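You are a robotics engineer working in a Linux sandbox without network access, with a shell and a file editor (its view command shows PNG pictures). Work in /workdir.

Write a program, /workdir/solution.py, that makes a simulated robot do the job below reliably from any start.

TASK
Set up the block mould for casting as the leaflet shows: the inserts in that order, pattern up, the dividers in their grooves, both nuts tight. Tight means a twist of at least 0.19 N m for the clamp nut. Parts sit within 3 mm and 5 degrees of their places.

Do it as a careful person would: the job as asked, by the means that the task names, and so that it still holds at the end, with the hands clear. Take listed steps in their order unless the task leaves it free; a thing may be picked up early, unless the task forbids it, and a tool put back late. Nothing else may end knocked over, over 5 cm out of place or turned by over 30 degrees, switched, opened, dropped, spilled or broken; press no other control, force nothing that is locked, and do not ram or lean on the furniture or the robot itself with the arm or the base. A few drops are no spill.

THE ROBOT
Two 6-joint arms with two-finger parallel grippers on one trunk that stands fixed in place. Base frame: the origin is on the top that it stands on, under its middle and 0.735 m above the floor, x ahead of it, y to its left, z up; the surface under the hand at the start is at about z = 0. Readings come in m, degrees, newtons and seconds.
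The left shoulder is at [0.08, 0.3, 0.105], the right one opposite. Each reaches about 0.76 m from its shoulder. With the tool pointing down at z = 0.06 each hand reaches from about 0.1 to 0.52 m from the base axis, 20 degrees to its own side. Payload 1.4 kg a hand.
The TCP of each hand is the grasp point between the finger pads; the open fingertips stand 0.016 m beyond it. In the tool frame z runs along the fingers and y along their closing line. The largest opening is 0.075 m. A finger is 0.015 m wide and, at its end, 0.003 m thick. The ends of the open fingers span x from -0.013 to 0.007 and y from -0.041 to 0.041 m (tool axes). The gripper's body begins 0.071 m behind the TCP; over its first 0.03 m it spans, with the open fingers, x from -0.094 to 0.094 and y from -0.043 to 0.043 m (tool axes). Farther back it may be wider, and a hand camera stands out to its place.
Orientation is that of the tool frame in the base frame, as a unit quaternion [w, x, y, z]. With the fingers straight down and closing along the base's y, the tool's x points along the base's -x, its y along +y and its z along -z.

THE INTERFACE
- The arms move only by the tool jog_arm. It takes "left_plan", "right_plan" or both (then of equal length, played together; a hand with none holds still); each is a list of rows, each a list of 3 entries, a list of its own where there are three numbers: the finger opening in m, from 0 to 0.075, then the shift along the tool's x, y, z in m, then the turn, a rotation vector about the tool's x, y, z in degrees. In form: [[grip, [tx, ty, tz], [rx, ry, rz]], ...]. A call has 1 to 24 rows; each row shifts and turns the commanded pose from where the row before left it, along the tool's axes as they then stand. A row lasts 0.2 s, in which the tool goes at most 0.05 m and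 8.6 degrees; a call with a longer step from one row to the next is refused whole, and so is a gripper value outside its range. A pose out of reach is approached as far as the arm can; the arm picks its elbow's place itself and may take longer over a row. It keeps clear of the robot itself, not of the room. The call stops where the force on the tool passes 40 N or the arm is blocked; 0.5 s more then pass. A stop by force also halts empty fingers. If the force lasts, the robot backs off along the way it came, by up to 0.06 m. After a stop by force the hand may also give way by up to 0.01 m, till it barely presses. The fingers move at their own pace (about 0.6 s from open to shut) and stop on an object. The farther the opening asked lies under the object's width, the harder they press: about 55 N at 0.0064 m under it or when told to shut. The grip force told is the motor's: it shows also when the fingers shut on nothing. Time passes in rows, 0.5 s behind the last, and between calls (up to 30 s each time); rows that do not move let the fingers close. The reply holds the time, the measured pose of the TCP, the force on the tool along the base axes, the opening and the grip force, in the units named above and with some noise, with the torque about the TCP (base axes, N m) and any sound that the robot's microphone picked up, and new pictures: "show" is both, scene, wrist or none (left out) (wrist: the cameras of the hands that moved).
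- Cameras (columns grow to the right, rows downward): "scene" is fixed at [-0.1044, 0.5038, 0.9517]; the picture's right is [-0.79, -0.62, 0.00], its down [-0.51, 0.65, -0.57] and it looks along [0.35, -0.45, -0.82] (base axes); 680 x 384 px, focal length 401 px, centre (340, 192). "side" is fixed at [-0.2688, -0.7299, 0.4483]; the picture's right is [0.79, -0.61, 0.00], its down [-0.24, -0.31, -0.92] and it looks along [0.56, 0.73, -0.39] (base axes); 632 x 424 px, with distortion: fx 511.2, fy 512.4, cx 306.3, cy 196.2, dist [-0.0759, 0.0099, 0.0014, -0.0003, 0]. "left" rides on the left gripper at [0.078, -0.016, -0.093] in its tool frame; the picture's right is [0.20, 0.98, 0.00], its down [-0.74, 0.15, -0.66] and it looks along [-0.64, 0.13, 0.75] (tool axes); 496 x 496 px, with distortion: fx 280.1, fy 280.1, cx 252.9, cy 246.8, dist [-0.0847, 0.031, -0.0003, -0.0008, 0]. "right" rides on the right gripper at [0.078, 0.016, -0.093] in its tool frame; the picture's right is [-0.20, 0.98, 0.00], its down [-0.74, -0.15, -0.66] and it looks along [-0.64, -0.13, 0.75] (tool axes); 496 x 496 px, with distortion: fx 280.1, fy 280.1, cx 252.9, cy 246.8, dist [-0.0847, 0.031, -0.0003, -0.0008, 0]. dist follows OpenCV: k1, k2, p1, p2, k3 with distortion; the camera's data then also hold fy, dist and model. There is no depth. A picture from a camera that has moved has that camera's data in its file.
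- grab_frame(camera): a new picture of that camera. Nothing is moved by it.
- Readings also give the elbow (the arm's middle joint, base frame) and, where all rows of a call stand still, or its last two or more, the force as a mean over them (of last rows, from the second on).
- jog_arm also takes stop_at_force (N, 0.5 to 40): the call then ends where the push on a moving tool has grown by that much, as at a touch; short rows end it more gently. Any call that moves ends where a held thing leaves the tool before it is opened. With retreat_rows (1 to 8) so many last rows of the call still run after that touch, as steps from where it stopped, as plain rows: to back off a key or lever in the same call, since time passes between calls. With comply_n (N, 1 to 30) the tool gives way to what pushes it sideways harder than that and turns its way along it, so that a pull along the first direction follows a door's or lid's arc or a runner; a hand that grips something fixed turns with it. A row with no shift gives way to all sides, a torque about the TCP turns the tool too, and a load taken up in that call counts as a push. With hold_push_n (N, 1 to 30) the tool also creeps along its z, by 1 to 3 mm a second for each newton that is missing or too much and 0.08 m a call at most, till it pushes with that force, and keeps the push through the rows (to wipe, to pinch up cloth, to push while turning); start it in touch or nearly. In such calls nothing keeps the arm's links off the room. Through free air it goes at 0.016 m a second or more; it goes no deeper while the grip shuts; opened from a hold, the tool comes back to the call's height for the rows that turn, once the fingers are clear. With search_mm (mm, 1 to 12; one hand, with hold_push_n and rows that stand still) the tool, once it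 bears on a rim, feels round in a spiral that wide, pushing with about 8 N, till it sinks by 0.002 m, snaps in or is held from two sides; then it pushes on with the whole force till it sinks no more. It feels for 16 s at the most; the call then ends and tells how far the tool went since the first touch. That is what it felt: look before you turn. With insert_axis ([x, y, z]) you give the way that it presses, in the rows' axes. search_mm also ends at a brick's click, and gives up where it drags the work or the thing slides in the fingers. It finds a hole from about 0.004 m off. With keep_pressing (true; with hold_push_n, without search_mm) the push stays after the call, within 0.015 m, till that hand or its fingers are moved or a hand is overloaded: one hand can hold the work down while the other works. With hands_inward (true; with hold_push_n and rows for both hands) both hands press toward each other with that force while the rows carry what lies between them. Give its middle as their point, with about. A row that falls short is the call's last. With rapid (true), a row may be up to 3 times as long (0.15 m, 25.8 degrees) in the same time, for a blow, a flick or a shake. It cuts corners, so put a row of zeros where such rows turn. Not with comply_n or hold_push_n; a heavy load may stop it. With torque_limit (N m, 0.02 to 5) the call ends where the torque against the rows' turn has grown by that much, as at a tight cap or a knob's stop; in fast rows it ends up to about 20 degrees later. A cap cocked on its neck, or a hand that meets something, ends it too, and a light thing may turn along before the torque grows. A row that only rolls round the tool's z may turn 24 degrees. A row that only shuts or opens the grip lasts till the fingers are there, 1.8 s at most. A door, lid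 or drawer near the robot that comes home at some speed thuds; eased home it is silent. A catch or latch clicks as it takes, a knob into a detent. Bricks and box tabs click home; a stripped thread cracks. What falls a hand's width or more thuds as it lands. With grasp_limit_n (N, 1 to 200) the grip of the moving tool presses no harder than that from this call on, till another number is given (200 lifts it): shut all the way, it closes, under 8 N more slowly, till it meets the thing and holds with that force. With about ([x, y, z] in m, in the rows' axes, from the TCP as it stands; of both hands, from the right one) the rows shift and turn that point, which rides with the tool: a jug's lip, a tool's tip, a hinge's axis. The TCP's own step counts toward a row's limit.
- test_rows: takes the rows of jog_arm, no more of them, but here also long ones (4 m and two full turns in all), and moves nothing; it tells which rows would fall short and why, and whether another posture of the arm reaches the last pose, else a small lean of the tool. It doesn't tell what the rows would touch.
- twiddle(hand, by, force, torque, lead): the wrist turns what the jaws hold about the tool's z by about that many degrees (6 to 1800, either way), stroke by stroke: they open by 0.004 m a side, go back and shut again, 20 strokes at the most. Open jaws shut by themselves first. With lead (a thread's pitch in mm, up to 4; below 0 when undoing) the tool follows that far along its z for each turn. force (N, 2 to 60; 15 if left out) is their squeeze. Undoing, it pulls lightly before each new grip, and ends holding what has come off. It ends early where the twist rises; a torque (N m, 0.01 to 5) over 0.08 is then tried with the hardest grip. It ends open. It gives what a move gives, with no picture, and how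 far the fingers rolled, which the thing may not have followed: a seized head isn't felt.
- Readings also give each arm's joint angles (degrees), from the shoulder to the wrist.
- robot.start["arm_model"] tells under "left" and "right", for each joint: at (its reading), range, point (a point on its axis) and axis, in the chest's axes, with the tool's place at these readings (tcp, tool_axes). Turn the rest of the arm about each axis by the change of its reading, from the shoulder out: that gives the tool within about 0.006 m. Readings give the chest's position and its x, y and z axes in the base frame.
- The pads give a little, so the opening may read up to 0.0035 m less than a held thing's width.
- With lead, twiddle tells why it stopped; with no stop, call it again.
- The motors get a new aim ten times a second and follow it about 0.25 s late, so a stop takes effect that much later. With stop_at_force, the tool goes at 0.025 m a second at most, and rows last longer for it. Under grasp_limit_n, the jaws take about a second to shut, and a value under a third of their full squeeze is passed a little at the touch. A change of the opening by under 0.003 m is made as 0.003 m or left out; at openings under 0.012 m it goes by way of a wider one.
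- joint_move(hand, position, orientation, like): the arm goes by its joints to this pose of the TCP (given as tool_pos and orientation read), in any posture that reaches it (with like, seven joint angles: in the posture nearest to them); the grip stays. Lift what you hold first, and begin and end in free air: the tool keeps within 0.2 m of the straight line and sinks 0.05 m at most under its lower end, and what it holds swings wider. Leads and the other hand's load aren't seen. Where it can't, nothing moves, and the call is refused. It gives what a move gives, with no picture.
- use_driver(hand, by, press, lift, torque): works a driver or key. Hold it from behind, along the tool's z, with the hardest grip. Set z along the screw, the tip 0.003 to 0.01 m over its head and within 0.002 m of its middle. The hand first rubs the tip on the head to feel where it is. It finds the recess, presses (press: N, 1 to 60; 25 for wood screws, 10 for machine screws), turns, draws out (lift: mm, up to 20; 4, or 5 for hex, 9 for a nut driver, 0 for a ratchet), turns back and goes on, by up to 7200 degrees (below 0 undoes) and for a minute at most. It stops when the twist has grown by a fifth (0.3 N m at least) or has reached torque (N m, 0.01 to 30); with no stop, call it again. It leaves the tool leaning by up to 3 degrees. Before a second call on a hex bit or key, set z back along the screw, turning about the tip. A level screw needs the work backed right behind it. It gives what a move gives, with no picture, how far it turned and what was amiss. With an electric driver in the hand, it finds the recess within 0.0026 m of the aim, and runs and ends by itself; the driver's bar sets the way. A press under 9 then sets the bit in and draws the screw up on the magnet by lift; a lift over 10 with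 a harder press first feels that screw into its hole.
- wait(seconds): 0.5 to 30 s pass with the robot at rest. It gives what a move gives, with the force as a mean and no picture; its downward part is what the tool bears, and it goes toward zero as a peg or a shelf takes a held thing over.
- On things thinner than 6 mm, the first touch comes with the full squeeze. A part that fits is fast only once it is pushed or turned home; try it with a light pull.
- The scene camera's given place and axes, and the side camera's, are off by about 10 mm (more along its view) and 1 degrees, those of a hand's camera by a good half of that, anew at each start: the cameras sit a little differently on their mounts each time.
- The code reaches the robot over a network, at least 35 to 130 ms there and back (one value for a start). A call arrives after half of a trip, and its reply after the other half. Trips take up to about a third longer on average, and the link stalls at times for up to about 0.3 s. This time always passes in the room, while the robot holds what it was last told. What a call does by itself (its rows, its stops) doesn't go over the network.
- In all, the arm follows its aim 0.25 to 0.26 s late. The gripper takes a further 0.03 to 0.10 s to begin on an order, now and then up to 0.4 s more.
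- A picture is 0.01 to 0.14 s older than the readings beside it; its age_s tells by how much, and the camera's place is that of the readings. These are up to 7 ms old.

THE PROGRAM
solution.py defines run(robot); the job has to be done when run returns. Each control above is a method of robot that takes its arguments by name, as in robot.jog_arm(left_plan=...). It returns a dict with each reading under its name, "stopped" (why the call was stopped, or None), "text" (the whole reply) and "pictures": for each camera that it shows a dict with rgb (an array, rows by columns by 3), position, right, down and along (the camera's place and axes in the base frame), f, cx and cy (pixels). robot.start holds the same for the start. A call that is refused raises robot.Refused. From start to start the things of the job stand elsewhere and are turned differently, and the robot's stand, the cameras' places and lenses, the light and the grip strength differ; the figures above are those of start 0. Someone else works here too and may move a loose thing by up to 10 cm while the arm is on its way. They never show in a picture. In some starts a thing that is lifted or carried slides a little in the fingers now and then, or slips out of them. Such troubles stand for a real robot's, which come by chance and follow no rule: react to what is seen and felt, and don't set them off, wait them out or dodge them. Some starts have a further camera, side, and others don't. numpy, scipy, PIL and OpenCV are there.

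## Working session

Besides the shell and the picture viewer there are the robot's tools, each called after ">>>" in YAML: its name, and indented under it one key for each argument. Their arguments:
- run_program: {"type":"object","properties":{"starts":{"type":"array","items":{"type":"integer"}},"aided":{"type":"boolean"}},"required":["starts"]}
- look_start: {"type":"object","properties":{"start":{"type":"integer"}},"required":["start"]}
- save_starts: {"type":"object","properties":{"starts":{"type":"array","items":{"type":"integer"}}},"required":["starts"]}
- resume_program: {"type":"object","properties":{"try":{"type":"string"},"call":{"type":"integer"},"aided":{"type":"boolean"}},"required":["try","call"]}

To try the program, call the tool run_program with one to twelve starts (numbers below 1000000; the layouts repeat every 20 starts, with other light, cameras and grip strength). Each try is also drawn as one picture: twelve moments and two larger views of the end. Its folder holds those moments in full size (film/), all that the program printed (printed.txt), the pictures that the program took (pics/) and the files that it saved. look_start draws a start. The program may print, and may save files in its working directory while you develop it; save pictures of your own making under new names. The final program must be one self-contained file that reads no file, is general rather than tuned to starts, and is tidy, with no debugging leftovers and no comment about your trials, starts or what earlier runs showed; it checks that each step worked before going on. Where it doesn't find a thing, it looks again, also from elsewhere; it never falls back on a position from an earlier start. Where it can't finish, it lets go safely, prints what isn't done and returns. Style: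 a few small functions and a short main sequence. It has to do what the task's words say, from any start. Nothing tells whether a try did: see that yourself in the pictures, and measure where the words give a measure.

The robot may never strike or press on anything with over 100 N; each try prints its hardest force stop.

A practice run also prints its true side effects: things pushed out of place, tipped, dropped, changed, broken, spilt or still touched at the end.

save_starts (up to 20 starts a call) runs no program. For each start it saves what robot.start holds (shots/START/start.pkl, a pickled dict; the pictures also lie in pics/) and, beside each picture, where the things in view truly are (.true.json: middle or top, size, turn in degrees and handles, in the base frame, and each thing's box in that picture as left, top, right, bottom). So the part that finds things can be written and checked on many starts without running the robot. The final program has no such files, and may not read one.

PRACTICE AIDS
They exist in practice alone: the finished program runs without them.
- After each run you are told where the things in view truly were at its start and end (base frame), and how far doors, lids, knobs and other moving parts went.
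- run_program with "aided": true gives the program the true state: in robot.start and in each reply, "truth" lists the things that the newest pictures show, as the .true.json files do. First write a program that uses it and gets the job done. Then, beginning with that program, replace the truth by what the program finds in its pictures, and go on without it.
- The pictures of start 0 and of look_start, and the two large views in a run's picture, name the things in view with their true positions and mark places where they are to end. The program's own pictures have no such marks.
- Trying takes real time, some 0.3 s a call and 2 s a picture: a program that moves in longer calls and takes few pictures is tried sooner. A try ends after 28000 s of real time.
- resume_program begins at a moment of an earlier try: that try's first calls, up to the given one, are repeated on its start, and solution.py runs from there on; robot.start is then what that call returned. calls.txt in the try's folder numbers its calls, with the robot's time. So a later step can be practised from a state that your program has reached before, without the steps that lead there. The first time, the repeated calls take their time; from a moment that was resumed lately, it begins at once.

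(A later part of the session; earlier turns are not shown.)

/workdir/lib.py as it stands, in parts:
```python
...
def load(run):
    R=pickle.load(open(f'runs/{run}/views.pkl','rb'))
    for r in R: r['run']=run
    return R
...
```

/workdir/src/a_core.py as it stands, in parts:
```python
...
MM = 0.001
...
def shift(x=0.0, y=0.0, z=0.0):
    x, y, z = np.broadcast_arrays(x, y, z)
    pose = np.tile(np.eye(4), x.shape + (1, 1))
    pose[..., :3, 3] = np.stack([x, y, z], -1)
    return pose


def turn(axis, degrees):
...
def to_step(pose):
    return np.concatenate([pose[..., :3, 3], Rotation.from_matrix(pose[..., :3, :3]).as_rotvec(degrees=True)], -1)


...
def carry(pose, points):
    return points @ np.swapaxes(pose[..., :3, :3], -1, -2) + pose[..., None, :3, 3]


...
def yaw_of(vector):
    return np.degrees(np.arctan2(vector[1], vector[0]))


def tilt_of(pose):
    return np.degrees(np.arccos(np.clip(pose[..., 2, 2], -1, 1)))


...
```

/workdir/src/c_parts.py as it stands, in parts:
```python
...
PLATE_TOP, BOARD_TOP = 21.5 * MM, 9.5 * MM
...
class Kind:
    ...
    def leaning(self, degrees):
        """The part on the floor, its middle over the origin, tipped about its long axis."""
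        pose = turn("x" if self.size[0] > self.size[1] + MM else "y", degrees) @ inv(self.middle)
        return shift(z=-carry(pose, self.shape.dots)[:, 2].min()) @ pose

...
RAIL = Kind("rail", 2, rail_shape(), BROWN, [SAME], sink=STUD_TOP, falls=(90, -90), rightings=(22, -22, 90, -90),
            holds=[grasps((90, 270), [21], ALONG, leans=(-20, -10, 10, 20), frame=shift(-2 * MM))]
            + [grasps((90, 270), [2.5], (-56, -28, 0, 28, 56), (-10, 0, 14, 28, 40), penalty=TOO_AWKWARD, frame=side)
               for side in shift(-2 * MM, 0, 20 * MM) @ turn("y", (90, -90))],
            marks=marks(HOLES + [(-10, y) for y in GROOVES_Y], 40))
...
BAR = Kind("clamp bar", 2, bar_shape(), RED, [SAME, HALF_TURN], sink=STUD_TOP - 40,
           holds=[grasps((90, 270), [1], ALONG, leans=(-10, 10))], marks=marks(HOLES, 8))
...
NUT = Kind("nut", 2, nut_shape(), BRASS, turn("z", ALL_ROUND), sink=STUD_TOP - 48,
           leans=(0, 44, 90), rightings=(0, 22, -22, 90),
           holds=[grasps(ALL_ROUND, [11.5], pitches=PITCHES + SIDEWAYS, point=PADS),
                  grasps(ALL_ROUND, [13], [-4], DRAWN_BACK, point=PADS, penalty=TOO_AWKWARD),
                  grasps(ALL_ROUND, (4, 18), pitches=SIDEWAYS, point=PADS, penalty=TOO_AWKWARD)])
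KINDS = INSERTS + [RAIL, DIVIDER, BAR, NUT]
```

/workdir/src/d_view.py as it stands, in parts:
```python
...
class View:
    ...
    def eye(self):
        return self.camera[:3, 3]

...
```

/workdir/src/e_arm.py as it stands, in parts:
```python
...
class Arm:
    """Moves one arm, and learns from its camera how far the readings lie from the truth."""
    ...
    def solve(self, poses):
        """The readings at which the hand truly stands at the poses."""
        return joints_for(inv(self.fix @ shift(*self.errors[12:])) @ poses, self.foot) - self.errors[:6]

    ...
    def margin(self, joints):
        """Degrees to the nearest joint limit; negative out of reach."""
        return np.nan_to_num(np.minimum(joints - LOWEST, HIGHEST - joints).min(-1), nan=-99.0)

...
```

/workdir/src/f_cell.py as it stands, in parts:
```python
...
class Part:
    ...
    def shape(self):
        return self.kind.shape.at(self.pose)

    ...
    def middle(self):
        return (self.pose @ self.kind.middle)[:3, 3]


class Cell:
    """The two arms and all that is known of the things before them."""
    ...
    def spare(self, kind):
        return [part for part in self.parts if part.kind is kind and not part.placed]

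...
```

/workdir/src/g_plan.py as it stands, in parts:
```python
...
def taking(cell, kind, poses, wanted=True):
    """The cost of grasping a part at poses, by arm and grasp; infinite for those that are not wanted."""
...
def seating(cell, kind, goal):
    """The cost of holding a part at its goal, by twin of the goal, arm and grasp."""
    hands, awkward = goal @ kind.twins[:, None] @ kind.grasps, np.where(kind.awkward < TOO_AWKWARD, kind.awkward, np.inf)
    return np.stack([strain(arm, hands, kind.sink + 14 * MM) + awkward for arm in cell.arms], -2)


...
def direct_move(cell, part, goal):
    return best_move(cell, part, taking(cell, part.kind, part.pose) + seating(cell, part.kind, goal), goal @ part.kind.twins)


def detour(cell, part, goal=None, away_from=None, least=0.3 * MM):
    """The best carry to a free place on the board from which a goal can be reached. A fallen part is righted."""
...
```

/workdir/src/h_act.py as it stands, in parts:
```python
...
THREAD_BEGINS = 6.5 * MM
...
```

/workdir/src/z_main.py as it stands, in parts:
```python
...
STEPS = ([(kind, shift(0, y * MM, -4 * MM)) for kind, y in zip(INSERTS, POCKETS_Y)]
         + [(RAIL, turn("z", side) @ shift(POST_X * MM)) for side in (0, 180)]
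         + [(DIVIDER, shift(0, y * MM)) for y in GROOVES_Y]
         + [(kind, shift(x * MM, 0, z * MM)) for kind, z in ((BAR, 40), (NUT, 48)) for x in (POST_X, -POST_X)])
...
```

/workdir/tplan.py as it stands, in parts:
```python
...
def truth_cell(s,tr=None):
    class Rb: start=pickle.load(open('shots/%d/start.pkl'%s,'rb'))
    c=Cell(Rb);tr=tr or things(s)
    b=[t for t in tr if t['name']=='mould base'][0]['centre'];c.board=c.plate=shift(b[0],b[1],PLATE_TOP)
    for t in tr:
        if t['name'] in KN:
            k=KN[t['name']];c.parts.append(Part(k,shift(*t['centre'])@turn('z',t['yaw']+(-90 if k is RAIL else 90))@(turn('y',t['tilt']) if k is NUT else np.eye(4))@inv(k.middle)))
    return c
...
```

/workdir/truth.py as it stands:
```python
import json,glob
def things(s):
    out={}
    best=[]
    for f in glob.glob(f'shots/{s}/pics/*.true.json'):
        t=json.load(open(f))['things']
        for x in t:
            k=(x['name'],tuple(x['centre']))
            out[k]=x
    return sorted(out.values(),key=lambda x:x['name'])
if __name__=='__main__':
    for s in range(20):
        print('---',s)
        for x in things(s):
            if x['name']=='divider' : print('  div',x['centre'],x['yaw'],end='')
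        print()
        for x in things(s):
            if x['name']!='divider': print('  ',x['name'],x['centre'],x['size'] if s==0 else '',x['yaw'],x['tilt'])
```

View /workdir/runs/036_start142/film.png

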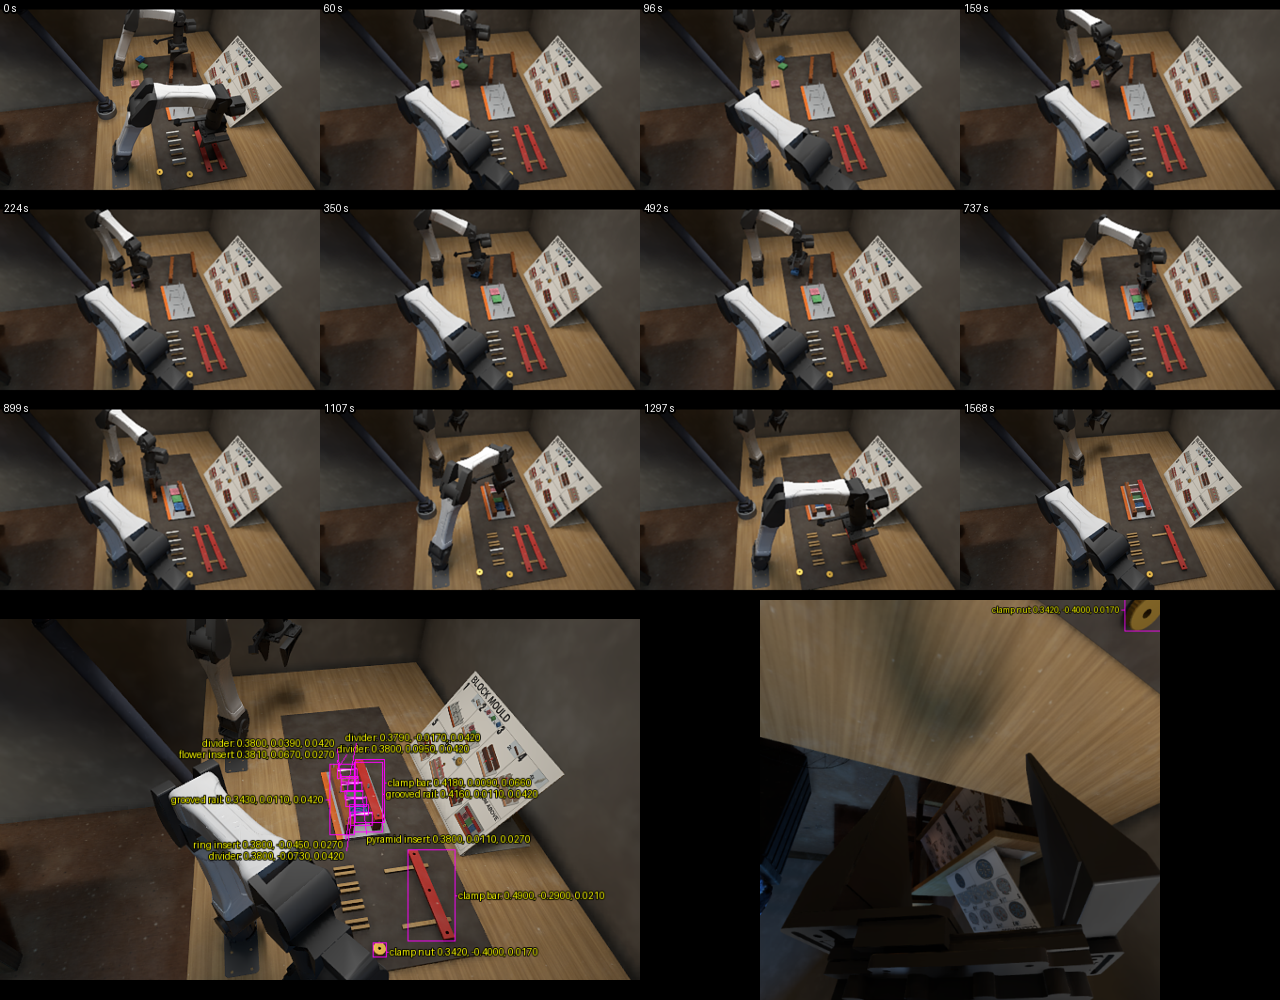

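View /workdir/runs/036_start148/film.png

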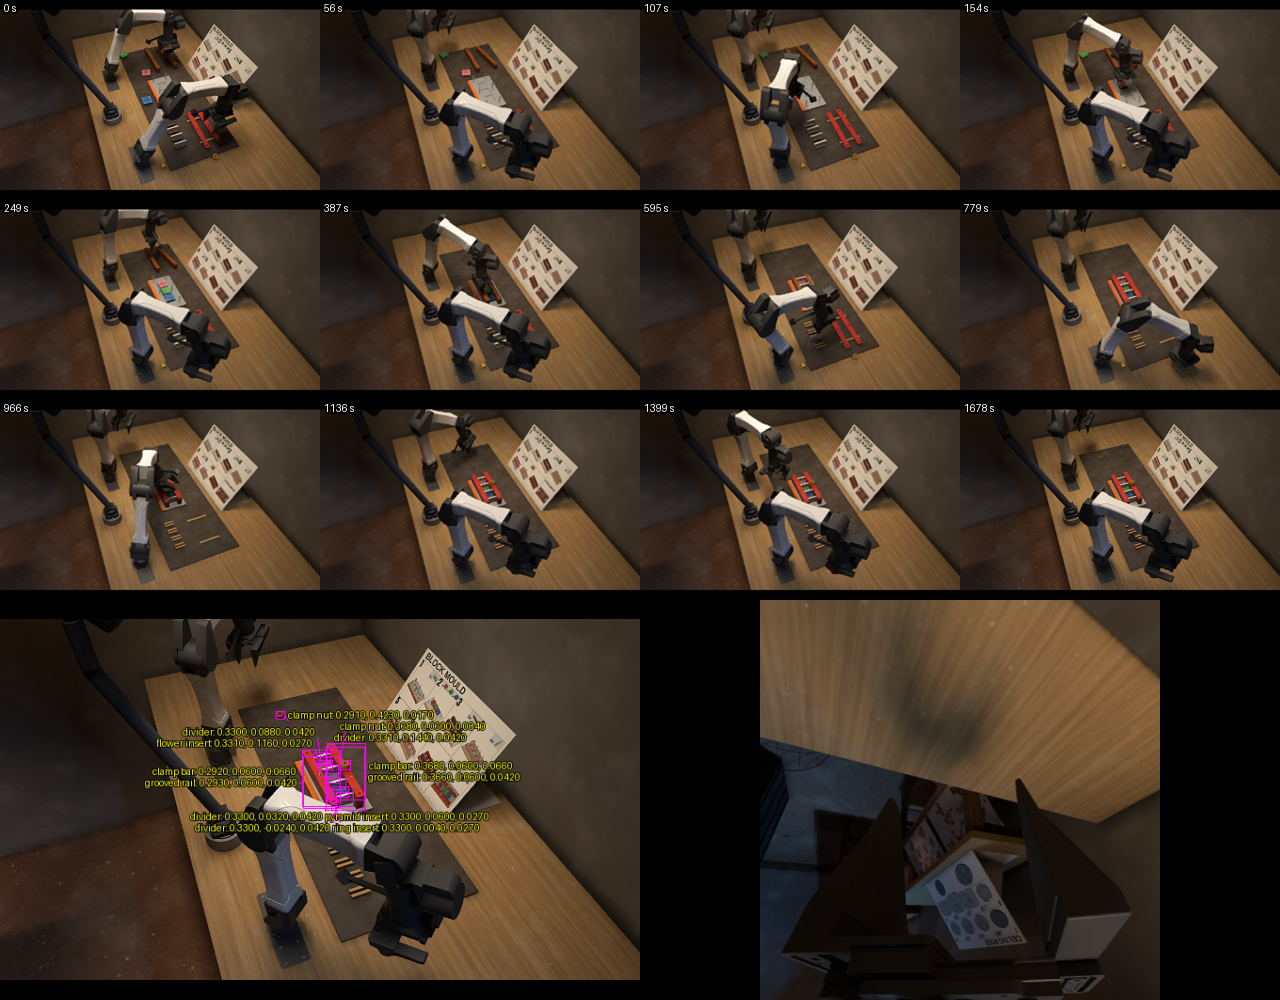

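```bash
cd /workdir && python3 - <<'EOF'
import itertools
for s in (142,148):
    L=[l.split() for l in open(f'runs/036_start{s}/calls.txt')]
    ab={'jog_arm':'j','grab_frame':'G','joint_move':'M','test_rows':'T'}
    out='';last=0
    for i,l in enumerate(L):
        if not l[0].isdigit(): continue
        t=float(l[1])
        if i%100==0: out+=f'\n[{l[0]} {t:.0f}s] '
        if t-last>9: out+=f'({t-last:.0f})'
        out+=ab.get(l[3],'?');last=t
    print(s,out)
EOF
cat t12.py | head -40; cat tplan.py | head -60
```

```text
142 
[1 1s] MjMjMjGGjGjGjGjGjGjGjGjGjG(9)jGjGjGjMjGGjGjGjGjGjGjGjGjGjMjGjGjGjGjGjGjGjGjGjGjGjGjjGjGjGjGjGjGjGjGjGjG
[101 181s] jGjGjGjGjGjGjGjGjGjjGjGjGTTTTTTTTTTjGjGjjjjGjjjGjGjGjjjGTTTTTjjjGjGjjjjjGjjjGjGjjGjGjGjjjGTTTTTTTTjj
[201 308s] jGjGjjjjjGjjjjjjjjjjjTTjGMjjjGjGjGjGjGjGjGjGjGjGjGjGjjGjGjGjGjGjGjGMjjjGjGjGjGjGjGjGjGjGjGjGjGjGjGjG
[301 471s] jGTjGjGjjjjjjGjjjjjjjjjjjjjMjjGjGjjjjGjjjGjjjGjjGjGjjjGjjMjGjGjjjMjjjGjG(10)jG(18)jGjG(10)jGjG(20)jG(12)jG(16)jGjjjGjjjGjjjG
[401 715s] jjGjjGjjjjjjjjjjjjjjjjjGjjjG(18)jjjGjjjjMjjjGjG(10)jG(18)jGjGjGjjjjjjGjjjjjjjjjjjjjGjGjjjGjjjGjjjGjjGjGjjjjjjjjj
[501 953s] jjjjjjGjjMjGjGjjjGjjjGjjGjjGjjjGjjjjjjjjjGjGjGjjjGjjjGjjjGjjjGjjjjjjjjjjjjjGjjjGjGjjjjGjjjGjjjGjjGjj
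[601 1134s] GjjjGjjjjjjjjjjGjGjGjjjGjjjGjjjGjjGjjjGjjjjjjjjjjjGjjjGjGjjjGjjjGjjjGjjjjjjjjGMjjjGjGMjjjGjGMjjjGjGM
[701 1309s] jjjGjGMjjjGjGMjjjGjGMjjjGjGMjjjGjGMjjjGjGjGjGjGjGjGjGjGMjjjGjGjGjGjGjGjGjGjGMjjjGjGjGjGjGjGjGjGjGjGj
[801 1468s] GjGjGjGjGjMjGjGjGjGjGjGjGjGjGjGjGjGjGjGjGjGjMjGMjjjGjGMjjjGjGMjjj
148 
[1 1s] MjMjMjGGjGjGjGjGjGjGjGjGjGjGjGjGjMjGGjGjGjGjjGjGjGjGjGjGjGjGjGjGjGjGTTTTTTTTTTTTTjMjGjGjjjGjjjGjjjGj
[101 150s] GjjjGTTTTTTTTTTTTTTjjjGjGjjjGjjjGjGjGjGjjjGTTTTTTTTTTTTTTTTTTTTTTTTTTjjjGjGjjjjGjjjGjjGjGjGjjjGjjjGj
[201 240s] GjjjjGjMjjjjGjGjGjGjjjGjjjGjjjGjjGjjGjjjjjjjjjjjjjjjGjjjGjjGjjjjjGjjjGjjGjjjjjjjjjjjjjjjGjjjGjGjjjjj
[301 421s] GjjjGjjjGjjjGjjjjjjjjjjGTjMjGjGjjjGjjjGjjjGjjGjjjGjjjjjjjjjGTjGjGjjjGjjjGjjGjGjjjGjjjjjjjjjjGTjGjGjj
[401 606s] jjjGjjjGjjjGjGjjjGjjjjjjjjjjGjjGjGjjjGjjjGjGjjjGjjGjjjjjjjGjGjjjGjjjjGjjjGjjGjjjjjjjGjGjGjjjjjGjjjGj
[501 794s] jjGjjjGjGjjGjGjGjjjjjjGjGGjjGjGjjjGjGjjGjjGjjjGjjjGTTTTTTTTTTTTTTTTTjGjGjjjjjjGjjjjjjjjjjjjMjGjGTTTT
[601 955s] TTTTTTTTTTTjMjjjGjGjjjjjjGjjjjjjjjMjGjGjGTTTTTTTTTTTTjMjjjGjGjjjjjGjjjjjjjjMjGjGTTTTTTTTTjGjGjjjGjjj
[701 1104s] jjjjjGjGjGjjjjGjjjjjjGjGjGjjjjGjjjjjjGjGjGjjjjGjjjjjjGjGjGjjjjGjjjjjjjjGjGjGjjjGjjjjjjGjGjGjjjGjjjjj
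[801 1263s] jGjGjGjjjGjjjjjjGjGjGjGjGjGjGjGjGjGjGjGjGjjGjGjG(12)MjjjGjGjGjGjGjGjGjGjGjGjjGjGjGjGjGjGjGjGjGjGjMjGjGjG
[901 1460s] jGjGjGjGjGjGjGjGjGjGjGjGjGjGjGjGjGjGjGjGjGjGjGjGjGjGjGjGjGjGjGjGjMjGjGjGjGjG(11)MjjjGjGjGjGjGjGjGjGjGjGj
[1001 1627s] jGjGjGjjjjGjjjjjjjjjjjjjGjGMjjj
from tplan import *
Arm.gets_to=lambda s,p,m:norm(p[:2,3]-s.stand)>.11+m
rng=np.random.default_rng(int(sys.argv[1]))
for s in map(int,sys.argv[2:]):
    c=truth_cell(s)
    for k in INSERTS:
        p=c.spare(k)[0];p.pose=c.plate@STEPS[INSERTS.index(k)][1];p.placed=True
    for kind,i in ((RAIL,3),(DIVIDER,5)):
        if kind is DIVIDER:
            for p,j in zip(c.spare(RAIL),(3,4)): p.pose=c.plate@STEPS[j][1];p.placed=True
        p=c.spare(kind)[0]
        if kind is RAIL: p.pose=shift(*p.middle[:2],BOARD_TOP)@turn('z',yaw_of(p.pose[:,0]))@kind.leaning(rng.choice([90,-90]))
        else: p.pose=c.board@shift(rng.uniform(-.08,0),rng.uniform(-.175,-.165),-.012)@turn('z',rng.uniform(-40,40))@kind.leaning(90)
        t=time.time();cost,arm,g,tg=detour(c,p,c.plate@STEPS[i][1])
        print(s,kind.name,'%.1f'%cost,arm and (arm.side,(to_step(g)*U).round(),(to_step(tg)*U).round(),'tilt %.0f %.0f'%(180-tilt_of(p.pose@g),180-tilt_of(tg@g))),'%.0fs'%(time.time()-t),flush=True)
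from lib import *
exec(open('src/z_main.py').read())
from truth import things
DEV.log=lambda *a:None
def truth_cell(s,tr=None):
    class Rb: start=pickle.load(open('shots/%d/start.pkl'%s,'rb'))
    c=Cell(Rb);tr=tr or things(s)
    b=[t for t in tr if t['name']=='mould base'][0]['centre'];c.board=c.plate=shift(b[0],b[1],PLATE_TOP)
    for t in tr:
        if t['name'] in KN:
            k=KN[t['name']];c.parts.append(Part(k,shift(*t['centre'])@turn('z',t['yaw']+(-90 if k is RAIL else 90))@(turn('y',t['tilt']) if k is NUT else np.eye(4))@inv(k.middle)))
    return c
if __name__=='__main__':
  for s in map(int,sys.argv[1:]):
    c=truth_cell(s);o=[];steps=list(STEPS);t0=time.time()
    while steps:
        k=steps[0][0];goals=c.plate@np.array([p for kk,p in steps if kk is k]);steps.pop(0)
        if not c.spare(k): o.append(k.name[:3]+':none');continue
        part=choose(c,k,goals);cost,arm,grasp,target=direct_move(c,part,goals[0]);w=''
        if arm is None:
            cost,arm,grasp,target=detour(c,part,goals[0])
            if arm is None: o.append(k.name[:3]+':FAIL');part.pose=goals[0];part.placed=True;continue
            w='%s%.0f>'%(arm.side[0],cost);part.pose=target if k is not NUT else shift(*target[:2,3],BOARD_TOP)
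            cost,arm,grasp,target=direct_move(c,part,goals[0])
        o.append(k.name[:3]+':'+w+('%s%.0f'%(arm.side[0],cost) if arm else 'FAIL'));part.pose=goals[0];part.placed=True
        if k is NUT:
            part.placed=False;a,sw=best_sweep(c,part,goals[0]);part.placed=True;o[-1]+='(%s%d,%.0f)'%(a.side[0],len(sw)*8-8,180-tilt_of(sw[0]))
    print(s,' '.join(o),'%.0fs'%(time.time()-t0),flush=True)
```

```bash
cd /workdir && ls shots | tr '\n' ' '; cat > t24.py <<'EOF'
from tplan import *
Arm.gets_to=lambda s,p,m:norm(p[:2,3]-s.stand)>.11+m
def upto(s,n):
    c=truth_cell(s)
    for k,place in STEPS[:n]:
        p=min(c.spare(k),key=lambda p:p.middle[0]) if k is BAR else c.spare(k)[0]
        p.pose=c.plate@(shift(z=THREAD_BEGINS) if k is NUT else np.eye(4))@place;p.placed=True
    return c
def show(r): return '%.1f %s'%(r[0],r[1] and (r[1].side,(to_step(r[2])*U).round(),(to_step(r[3])*U).round()))
if __name__=='__main__':
    c=upto(2,10);p=c.spare(BAR)[0];goal=c.plate@STEPS[10][1]
    t=time.time();print('bar direct',show(direct_move(c,p,goal)),time.time()-t)
    t=time.time();print('bar detour',show(detour(c,p,goal)),time.time()-t)
    rail=[q for q in c.parts if q.kind is RAIL and q.middle[0]<c.plate[0,3]][0];p0=rail.pose
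    for dx,dz in ((0,.5),(1,.5),(1,1),(2,1),(0,1.5),(1,2)):
        rail.pose=shift(dx*MM,0,dz*MM)@p0;print(' rail',dx,dz,show(direct_move(c,p,goal)))
    rail.pose=p0;p0=p.pose
    for dz in (-2,-4,-8,-10):
        p.pose=shift(z=dz*MM)@p0;print(' bar dz',dz,show(direct_move(c,p,goal)))
    c=upto(8,12);p=c.spare(NUT)[0];goal=c.plate@STEPS[12][1]
    for z in (0,-1,2):
        p.pose=shift(.291,.423,BOARD_TOP+z*MM)
        t=time.time();print('nut direct',z,show(direct_move(c,p,goal)),time.time()-t)
    t=time.time();print('nut detour',show(detour(c,p,goal)),time.time()-t)
EOF
python3 t24.py
```

```text
0 1 10 11 12 13 14 15 16 17 18 19 2 3 4 5 6 7 8 9 bar direct 4.0 ('right', array([  -0.,   -5.,   18., -120.,  120.,   15.]), array([342.,  10.,  62.,   0.,   0.,   0.])) 0.3296668529510498
bar detour 4.3 ('right', array([  -0.,   -3.,   17., -124.,  124.,    8.]), array([260., -50.,  10.,   0.,   0.,   0.])) 1.4719038009643555
 rail 0 0.5 4.2 ('right', array([  -0.,   -5.,   18., -120.,  120.,   15.]), array([342.,  10.,  62.,   0.,   0.,   0.]))
 rail 1 0.5 4.2 ('right', array([  -0.,   -5.,   18., -120.,  120.,   15.]), array([342.,  10.,  62.,   0.,   0.,   0.]))
 rail 1 1 inf None
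 rail 2 1 inf None
 rail 0 1.5 inf None
 rail 1 2 inf None
 bar dz -2 4.2 ('right', array([  -0.,   -5.,   18., -120.,  120.,   15.]), array([342.,  10.,  62.,   0.,   0.,   0.]))
 bar dz -4 5.0 ('right', array([  -0.,   -5.,   18., -120.,  120.,   15.]), array([342.,  10.,  62.,   0.,   0.,   0.]))
 bar dz -8 6.7 ('right', array([  -0.,   -5.,   18., -120.,  120.,   15.]), array([342.,  10.,  62.,   0.,   0.,   0.]))
 bar dz -10 inf None
nut direct 0 2.9 ('left', array([ -1.,   2.,  20.,  90., 156.,  -0.]), array([292.,  60.,  70.,   0.,   0., 120.])) 1.8700573444366455
nut direct -1 3.4 ('left', array([ -1.,   2.,  20.,  90., 156.,  -0.]), array([292.,  60.,  70.,   0.,   0., 120.])) 1.8750293254852295
nut direct 2 2.1 ('left', array([ -1.,   2.,  20.,  90., 156.,  -0.]), array([292.,  60.,  70.,   0.,   0., 120.])) 1.8836941719055176
nut detour 3.0 ('left', array([ -3.,  -2.,  20., -45., 167.,   3.]), array([290., 420.,  10.,   0.,   0.,   0.])) 2.46942400932312
```

```bash
cd /workdir && python3 - <<'EOF'
import pickle,glob,numpy as np,sys
sys.argv=['x']
exec(open('lib.py').read())
exec(open('src/z_main.py').read())
import re
rows=[]
for d in sorted(glob.glob('runs/03[23]_start*')):
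    cks=sorted(glob.glob(d+'/ck*.pkl'),key=lambda f:int(re.findall(r'ck(\d+)',f)[0]))
    if not cks: continue
    try: st=pickle.load(open(cks[-1],'rb'))
    except Exception as e: print(d,e);continue
    o=[]
    for k,pose,fit,placed in st['parts']:
        kind=KINDS[k]
        if placed and kind in (RAIL,BAR):
            L=inv(st['plate'])@pose
            top=carry(L,kind.shape.dots)[:,2].max()*1e3-(40 if kind is RAIL else 48)
            o.append('%s x%.1f y%.1f top%+.1f'%(kind.name[-4:],L[0,3]*1e3,L[1,3]*1e3,top))
    print(d[5:],' | '.join(o))
EOF
```

```text
032_start46 rail x38.5 y-0.9 top-0.3 |  bar x38.6 y-0.2 top-0.0 |  bar x-38.9 y0.1 top+0.2 | rail x-38.6 y-1.0 top-0.3
032_start47 rail x38.4 y0.1 top+0.0 |  bar x38.1 y-0.1 top+0.1 |  bar x-37.5 y0.3 top+0.0 | rail x-38.1 y-0.0 top-0.2
032_start52 rail x38.2 y-0.0 top-0.1 | rail x-38.3 y-0.2 top-0.3 |  bar x-38.7 y0.4 top+0.3 |  bar x38.2 y0.1 top-0.0
032_start68 rail x-38.5 y-0.1 top-0.1 | rail x38.4 y-0.1 top+0.1 |  bar x38.3 y-0.1 top+0.1 |  bar x-37.8 y0.3 top+0.2
032_start69 rail x37.0 y-0.1 top+0.2
032_start70 rail x-38.3 y-0.0 top-0.1 | rail x38.1 y-0.0 top-0.1 |  bar x37.2 y0.5 top+0.2 |  bar x-37.7 y-0.1 top-0.3
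032_start71 rail x38.1 y-0.2 top-0.2 | rail x-38.4 y0.7 top-0.4
032_start73 rail x38.3 y-0.0 top-0.1
032_start74  bar x-37.6 y-0.1 top-0.0 |  bar x38.0 y0.2 top+0.2 | rail x38.0 y-0.3 top+0.0 | rail x-38.5 y0.1 top-0.1
032_start75 rail x38.0 y0.1 top-0.2 | rail x-38.7 y-0.1 top-0.3 |  bar x-38.6 y-0.1 top+0.2 |  bar x37.7 y-0.1 top-0.0
032_start76 rail x38.2 y-0.7 top+0.0
032_start78 rail x38.3 y-0.4 top+0.0 | rail x-38.2 y-0.7 top-0.2 |  bar x38.6 y-0.2 top-0.3 |  bar x-37.7 y0.2 top+0.1
033_start100 rail x38.1 y-0.1 top-0.1 | rail x-38.0 y-0.3 top-0.2 |  bar x-38.4 y0.1 top-0.3 |  bar x38.1 y-0.1 top-0.0
033_start102  bar x37.7 y0.3 top+0.2 |  bar x-37.2 y0.2 top-0.1 | rail x38.3 y-0.1 top-0.1 | rail x-38.6 y-0.1 top-0.3
033_start104 rail x38.3 y-0.7 top-0.5 |  bar x-38.8 y-0.3 top-0.2 |  bar x38.6 y0.0 top-0.3 | rail x-38.4 y-0.4 top-0.3
033_start106 rail x38.0 y-0.1 top-0.3 |  bar x38.1 y0.1 top-0.1 |  bar x-38.9 y-0.1 top-0.0 | rail x-38.7 y-1.0 top-0.3
033_start107  bar x37.9 y-0.2 top+0.1 |  bar x-38.3 y0.3 top-0.0 | rail x-38.3 y-1.0 top-0.2 | rail x38.3 y-0.6 top+0.0
033_start108 rail x-38.5 y-0.6 top-0.1 |  bar x-38.1 y0.2 top-0.2 |  bar x37.8 y0.2 top+0.2 | rail x38.2 y-0.1 top-0.0
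033_start109 rail x38.1 y-0.3 top-0.0 |  bar x-38.7 y0.3 top-0.0 |  bar x38.3 y0.2 top-0.0 | rail x-38.1 y0.1 top-0.2
033_start110 rail x38.2 y-0.0 top-0.0
033_start112 rail x37.6 y0.4 top-0.2 |  bar x-39.1 y0.1 top+0.2 |  bar x38.0 y0.1 top-0.1 | rail x-38.6 y-0.2 top-0.4
033_start114 rail x-38.2 y0.3 top-0.0 |  bar x37.7 y0.3 top+0.1 |  bar x-37.8 y-0.1 top-0.0 | rail x38.2 y-0.3 top+0.0
033_start115 rail x-38.6 y0.0 top-0.3 |  bar x-37.4 y-0.2 top-0.1 |  bar x37.8 y0.4 top+0.1 | rail x38.1 y-0.1 top-0.1
033_start119 rail x-38.2 y-0.0 top-0.3 |  bar x-38.3 y0.3 top-0.0 |  bar x37.5 y0.2 top-0.0 | rail x37.7 y0.0 top-0.1
```

```bash
cd /workdir && grep -c "cannot be reached" runs/036_start142/printed.txt; cat > t25.py <<'EOF'
from tplan import *
import re
Arm.gets_to=lambda s,p,m:True
class Rb: pass
def restore(path):
    st=pickle.load(open(path,'rb'));c=Cell.__new__(Cell);c.plate=st['plate'];c.parts=[];c.arms=[];c.stands=[];vars(c).update(st['extra'])
    for k,pose,fit,placed in st['parts']:
        c.parts.append(Part(KINDS[k],pose,fit));c.parts[-1].placed=placed
    for d in st['arms']:
        a=Arm.__new__(Arm);vars(a).update(d);c.arms.append(a)
    c.hold=None;c.working=None;return c
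def ck(d,name):
    for l in open(d+'/log.txt'):
        if l.startswith('CHECKPOINT '+name): return restore(d+'/ck%s.pkl'%l.split('call ')[1].split()[0])
if __name__=='__main__':
  for d in sorted(glob.glob('runs/03[23]_start*')):
    c=ck(d,'10 ')
    if not c: continue
    p=c.spare(BAR)[0];goal=c.plate@STEPS[10][1]
    T=taking(c,BAR,p.pose);S=seating(c,BAR,goal)
    m=[a.margin(a.solve(shift(z=.04)@p.pose@BAR.grasps)).max().round() for a in c.arms]
    r=direct_move(c,p,goal)
    L=inv(c.board)@p.pose
    print(d[5:],'bar',(p.middle*1e3).round(),'boardframe',(L[:3,3]*1e3).round(),'take',np.isfinite(T).sum(1),m,'seat',np.isfinite(S).sum((0,2)),'both',np.isfinite(T+S).sum(),'cost %.1f'%r[0],'stand',(c.arms[1].stand*1e3).round(),'err',c.arms[1].errors[:6].round(0),flush=True)
EOF
python3 t25.py
```

```text
13
032_start46 bar [246. -82.  14.] boardframe [-120.    1.  -11.] take [46 81] [np.float64(63.0), np.float64(48.0)] seat [ 54 120] both 85 cost 5.5 stand [  31. -281.] err [-3.  0.  0. -1. -1. -3.]
032_start47 bar [ 417. -163.   14.] boardframe [ 105. -310.  -11.] take [  8 113] [np.float64(38.0), np.float64(38.0)] seat [178  48] both 32 cost 6.8 stand [  34. -286.] err [-4.  1. -2.  2.  1. -1.]
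032_start52 bar [ 443. -336.   19.] boardframe [  46. -305.   -6.] take [  0 155] [np.float64(-99.0), np.float64(32.0)] seat [70 94] both 84 cost 3.6 stand [  68. -308.] err [ 3.  1. -1. -0.  0. -1.]
032_start68 bar [ 384. -233.   18.] boardframe [  43. -304.   -8.] take [  3 151] [np.float64(30.0), np.float64(34.0)] seat [104  80] both 66 cost 4.5 stand [  74. -297.] err [ 2.  0. -0.  1.  1. -4.]
032_start70 bar [ 378. -196.   17.] boardframe [  53. -298.   -9.] take [ 10 136] [np.float64(44.0), np.float64(40.0)] seat [134  60] both 44 cost 5.4 stand [  45. -300.] err [-2.  1. -1. -0.  0.  2.]
032_start74 bar [ 411. -267.   18.] boardframe [ 107. -307.   -8.] take [  0 154] [np.float64(-15.0), np.float64(34.0)] seat [112  84] both 72 cost 4.2 stand [  40. -292.] err [-4.  1. -1.  4. -0. -3.]
032_start75 bar [ 428. -339.   20.] boardframe [  46. -305.   -6.] take [  0 157] [np.float64(-99.0), np.float64(32.0)] seat [70 98] both 89 cost 3.4 stand [  58. -296.] err [ 0.  1. -1.  0.  0.  0.]
032_start78 bar [ 411. -341.   19.] boardframe [  48. -303.   -7.] take [  0 152] [np.float64(-99.0), np.float64(32.0)] seat [70 98] both 88 cost 3.8 stand [  36. -286.] err [-2.  1. -1. -0. -1. -2.]
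033_start100 bar [ 412. -299.   17.] boardframe [  99. -310.   -9.] take [  0 161] [np.float64(-99.0), np.float64(33.0)] seat [88 88] both 81 cost 4.6 stand [  40. -290.] err [-2.  1. -2.  2.  1.  4.]
033_start102 bar [ 497. -279.   18.] boardframe [ 110. -301.   -8.] take [ 0 23] [np.float64(-99.0), np.float64(21.0)] seat [80 68] both 1 cost 10.6 stand [  41. -304.] err [ 2.  0. -1. -5. -1. -1.]
033_start104 bar [ 405. -402.   19.] boardframe [  51. -302.   -6.] take [  0 124] [np.float64(-99.0), np.float64(29.0)] seat [ 56 106] both 79 cost 3.9 stand [  21. -291.] err [-2.  0. -1. -3.  1. -5.]
033_start106 bar [ 403. -390.   17.] boardframe [  54. -298.   -8.] take [  0 144] [np.float64(-99.0), np.float64(35.0)] seat [ 54 118] both 96 cost 4.7 stand [  31. -281.] err [-3.  0. -1.  0. -1. -3.]
033_start107 bar [ 423. -154.   18.] boardframe [ 109. -303.   -7.] take [  9 104] [np.float64(38.0), np.float64(37.0)] seat [176  48] both 33 cost 5.2 stand [  33. -285.] err [-4.  1. -2.  2.  1. -1.]
033_start108 bar [ 440. -238.   16.] boardframe [ 101. -310.  -10.] take [  0 150] [np.float64(-26.0), np.float64(34.0)] seat [104  78] both 62 cost 5.3 stand [  70. -295.] err [ 2.  1. -1.  2.  1. -4.]
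033_start109 bar [ 486. -245.   18.] boardframe [ 111. -307.   -7.] take [  0 128] [np.float64(-99.0), np.float64(29.0)] seat [104  70] both 51 cost 4.3 stand [  60. -292.] err [ 1.  0. -1.  2.  4. -2.]
033_start112 bar [ 447. -333.   19.] boardframe [  47. -304.   -6.] take [  0 152] [np.float64(-99.0), np.float64(32.0)] seat [70 94] both 84 cost 3.6 stand [  71. -308.] err [ 3.  0. -1. -0.  0. -1.]
033_start114 bar [ 413. -263.   18.] boardframe [ 109. -302.   -7.] take [  0 154] [np.float64(-1.0), np.float64(35.0)] seat [112  84] both 71 cost 4.0 stand [  39. -292.] err [-5.  0. -1.  4. -0. -2.]
033_start115 bar [ 436. -338.   19.] boardframe [  51. -303.   -7.] take [  0 159] [np.float64(-99.0), np.float64(34.0)] seat [70 98] both 89 cost 4.0 stand [  60. -297.] err [ 0.  1. -1.  0.  0.  0.]
033_start119 bar [ 449. -404.   21.] boardframe [  50. -299.   -5.] take [  0 132] [np.float64(-99.0), np.float64(31.0)] seat [ 64 120] both 96 cost 3.4 stand [  69. -319.] err [ 1.  1. -2. -0.  2. -2.]
```

```bash
cd /workdir && cat > t26.py <<'EOF'
from t25 import *
Arm.gets_to=lambda s,p,m:norm(p[:2,3]-s.stand)>.11+m and norm(p[:2,3])>.16+m
def show(r): return '%.1f %s'%(r[0],r[1] and (r[1].side,'hand tilt %.0f'%(180-tilt_of(P@r[2])),'->',(r[3][:2,3]*1e3).round(),'lean %.0f yaw %.0f'%(tilt_of(r[3]),yaw_of(r[3][:,1])),'hand %.0f'%(180-tilt_of(r[3]@r[2]))))
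if sys.argv[1]=='bar':
    c=ck('runs/033_start102','10 ');p=c.spare(BAR)[0];goal=c.plate@STEPS[10][1];p0=p.pose
    for dx in (0,4,10,20,30):
        P=p.pose=shift(dx*MM)@p0;print(dx,show(direct_move(c,p,goal)),'|',show(detour(c,p,goal)),flush=True)
else:
    c=ck('runs/033_start108','12 ');p=c.spare(NUT)[0];goal=c.plate@STEPS[12][1]
    x,y=map(float,sys.argv[2:4]);z=float(sys.argv[4])
    for yaw in range(0,360,int(sys.argv[5])):
        p.pose=shift(x,y,z*MM)@turn('z',yaw)@NUT.leaning(90);o=[];t=time.time()
        for i in range(3):
            P=p.pose;r=detour(c,p,goal);o.append(show(r))
            if r[1] is None or tilt_of(r[3])<45: break
            p.pose=shift(z=-MM)@r[3]
        print(yaw,' || '.join(o),'%.0fs'%(time.time()-t),flush=True)
EOF
export OMP_NUM_THREADS=1 OPENBLAS_NUM_THREADS=1; (timeout 100 python3 t26.py bar; timeout 70 python3 t26.py nut .146 -.357 -1 90) > o1.txt 2>&1 & timeout 110 python3 t26.py nut .29 .42 8.5 45 > o2.txt 2>&1; wait; cat o1.txt o2.txt
```

```text
0 10.6 ('right', 'hand tilt 28', '->', array([341.,  18.]), 'lean 0 yaw -88', 'hand 28') | 7.9 ('right', 'hand tilt 10', '->', array([261., -45.]), 'lean 0 yaw 92', 'hand 10')
4 inf None | inf None
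10 inf None | inf None
20 inf None | inf None
30 inf None | inf None
0 14.4 ('right', 'hand tilt 32', '->', array([208., 124.]), 'lean 22 yaw 152', 'hand 36') 3s
90 inf None 3s
180 inf None 3s
270 inf None 3s
0 20.5 ('left', 'hand tilt 22', '->', array([315., 425.]), 'lean 90 yaw 122', 'hand 22') || 20.5 ('left', 'hand tilt 22', '->', array([315., 425.]), 'lean 90 yaw 122', 'hand 22') || 20.5 ('left', 'hand tilt 22', '->', array([315., 425.]), 'lean 90 yaw 122', 'hand 22') 12s
45 20.5 ('left', 'hand tilt 22', '->', array([315., 425.]), 'lean 90 yaw 122', 'hand 22') || 20.5 ('left', 'hand tilt 22', '->', array([315., 425.]), 'lean 90 yaw 122', 'hand 22') || 20.5 ('left', 'hand tilt 22', '->', array([315., 425.]), 'lean 90 yaw 122', 'hand 22') 12s
90 8.5 ('left', 'hand tilt 22', '->', array([363., 313.]), 'lean 22 yaw 32', 'hand 46') 5s
135 6.2 ('left', 'hand tilt 39', '->', array([361., 372.]), 'lean 22 yaw 62', 'hand 29') 5s
180 7.4 ('left', 'hand tilt 39', '->', array([282., 425.]), 'lean 22 yaw -178', 'hand 29') 3s
225 7.4 ('left', 'hand tilt 39', '->', array([282., 425.]), 'lean 22 yaw -178', 'hand 29') 4s
270 6.2 ('left', 'hand tilt 39', '->', array([361., 372.]), 'lean 22 yaw 62', 'hand 29') 5s
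315 8.1 ('left', 'hand tilt 32', '->', array([362., 368.]), 'lean 22 yaw 152', 'hand 36') 4s
```

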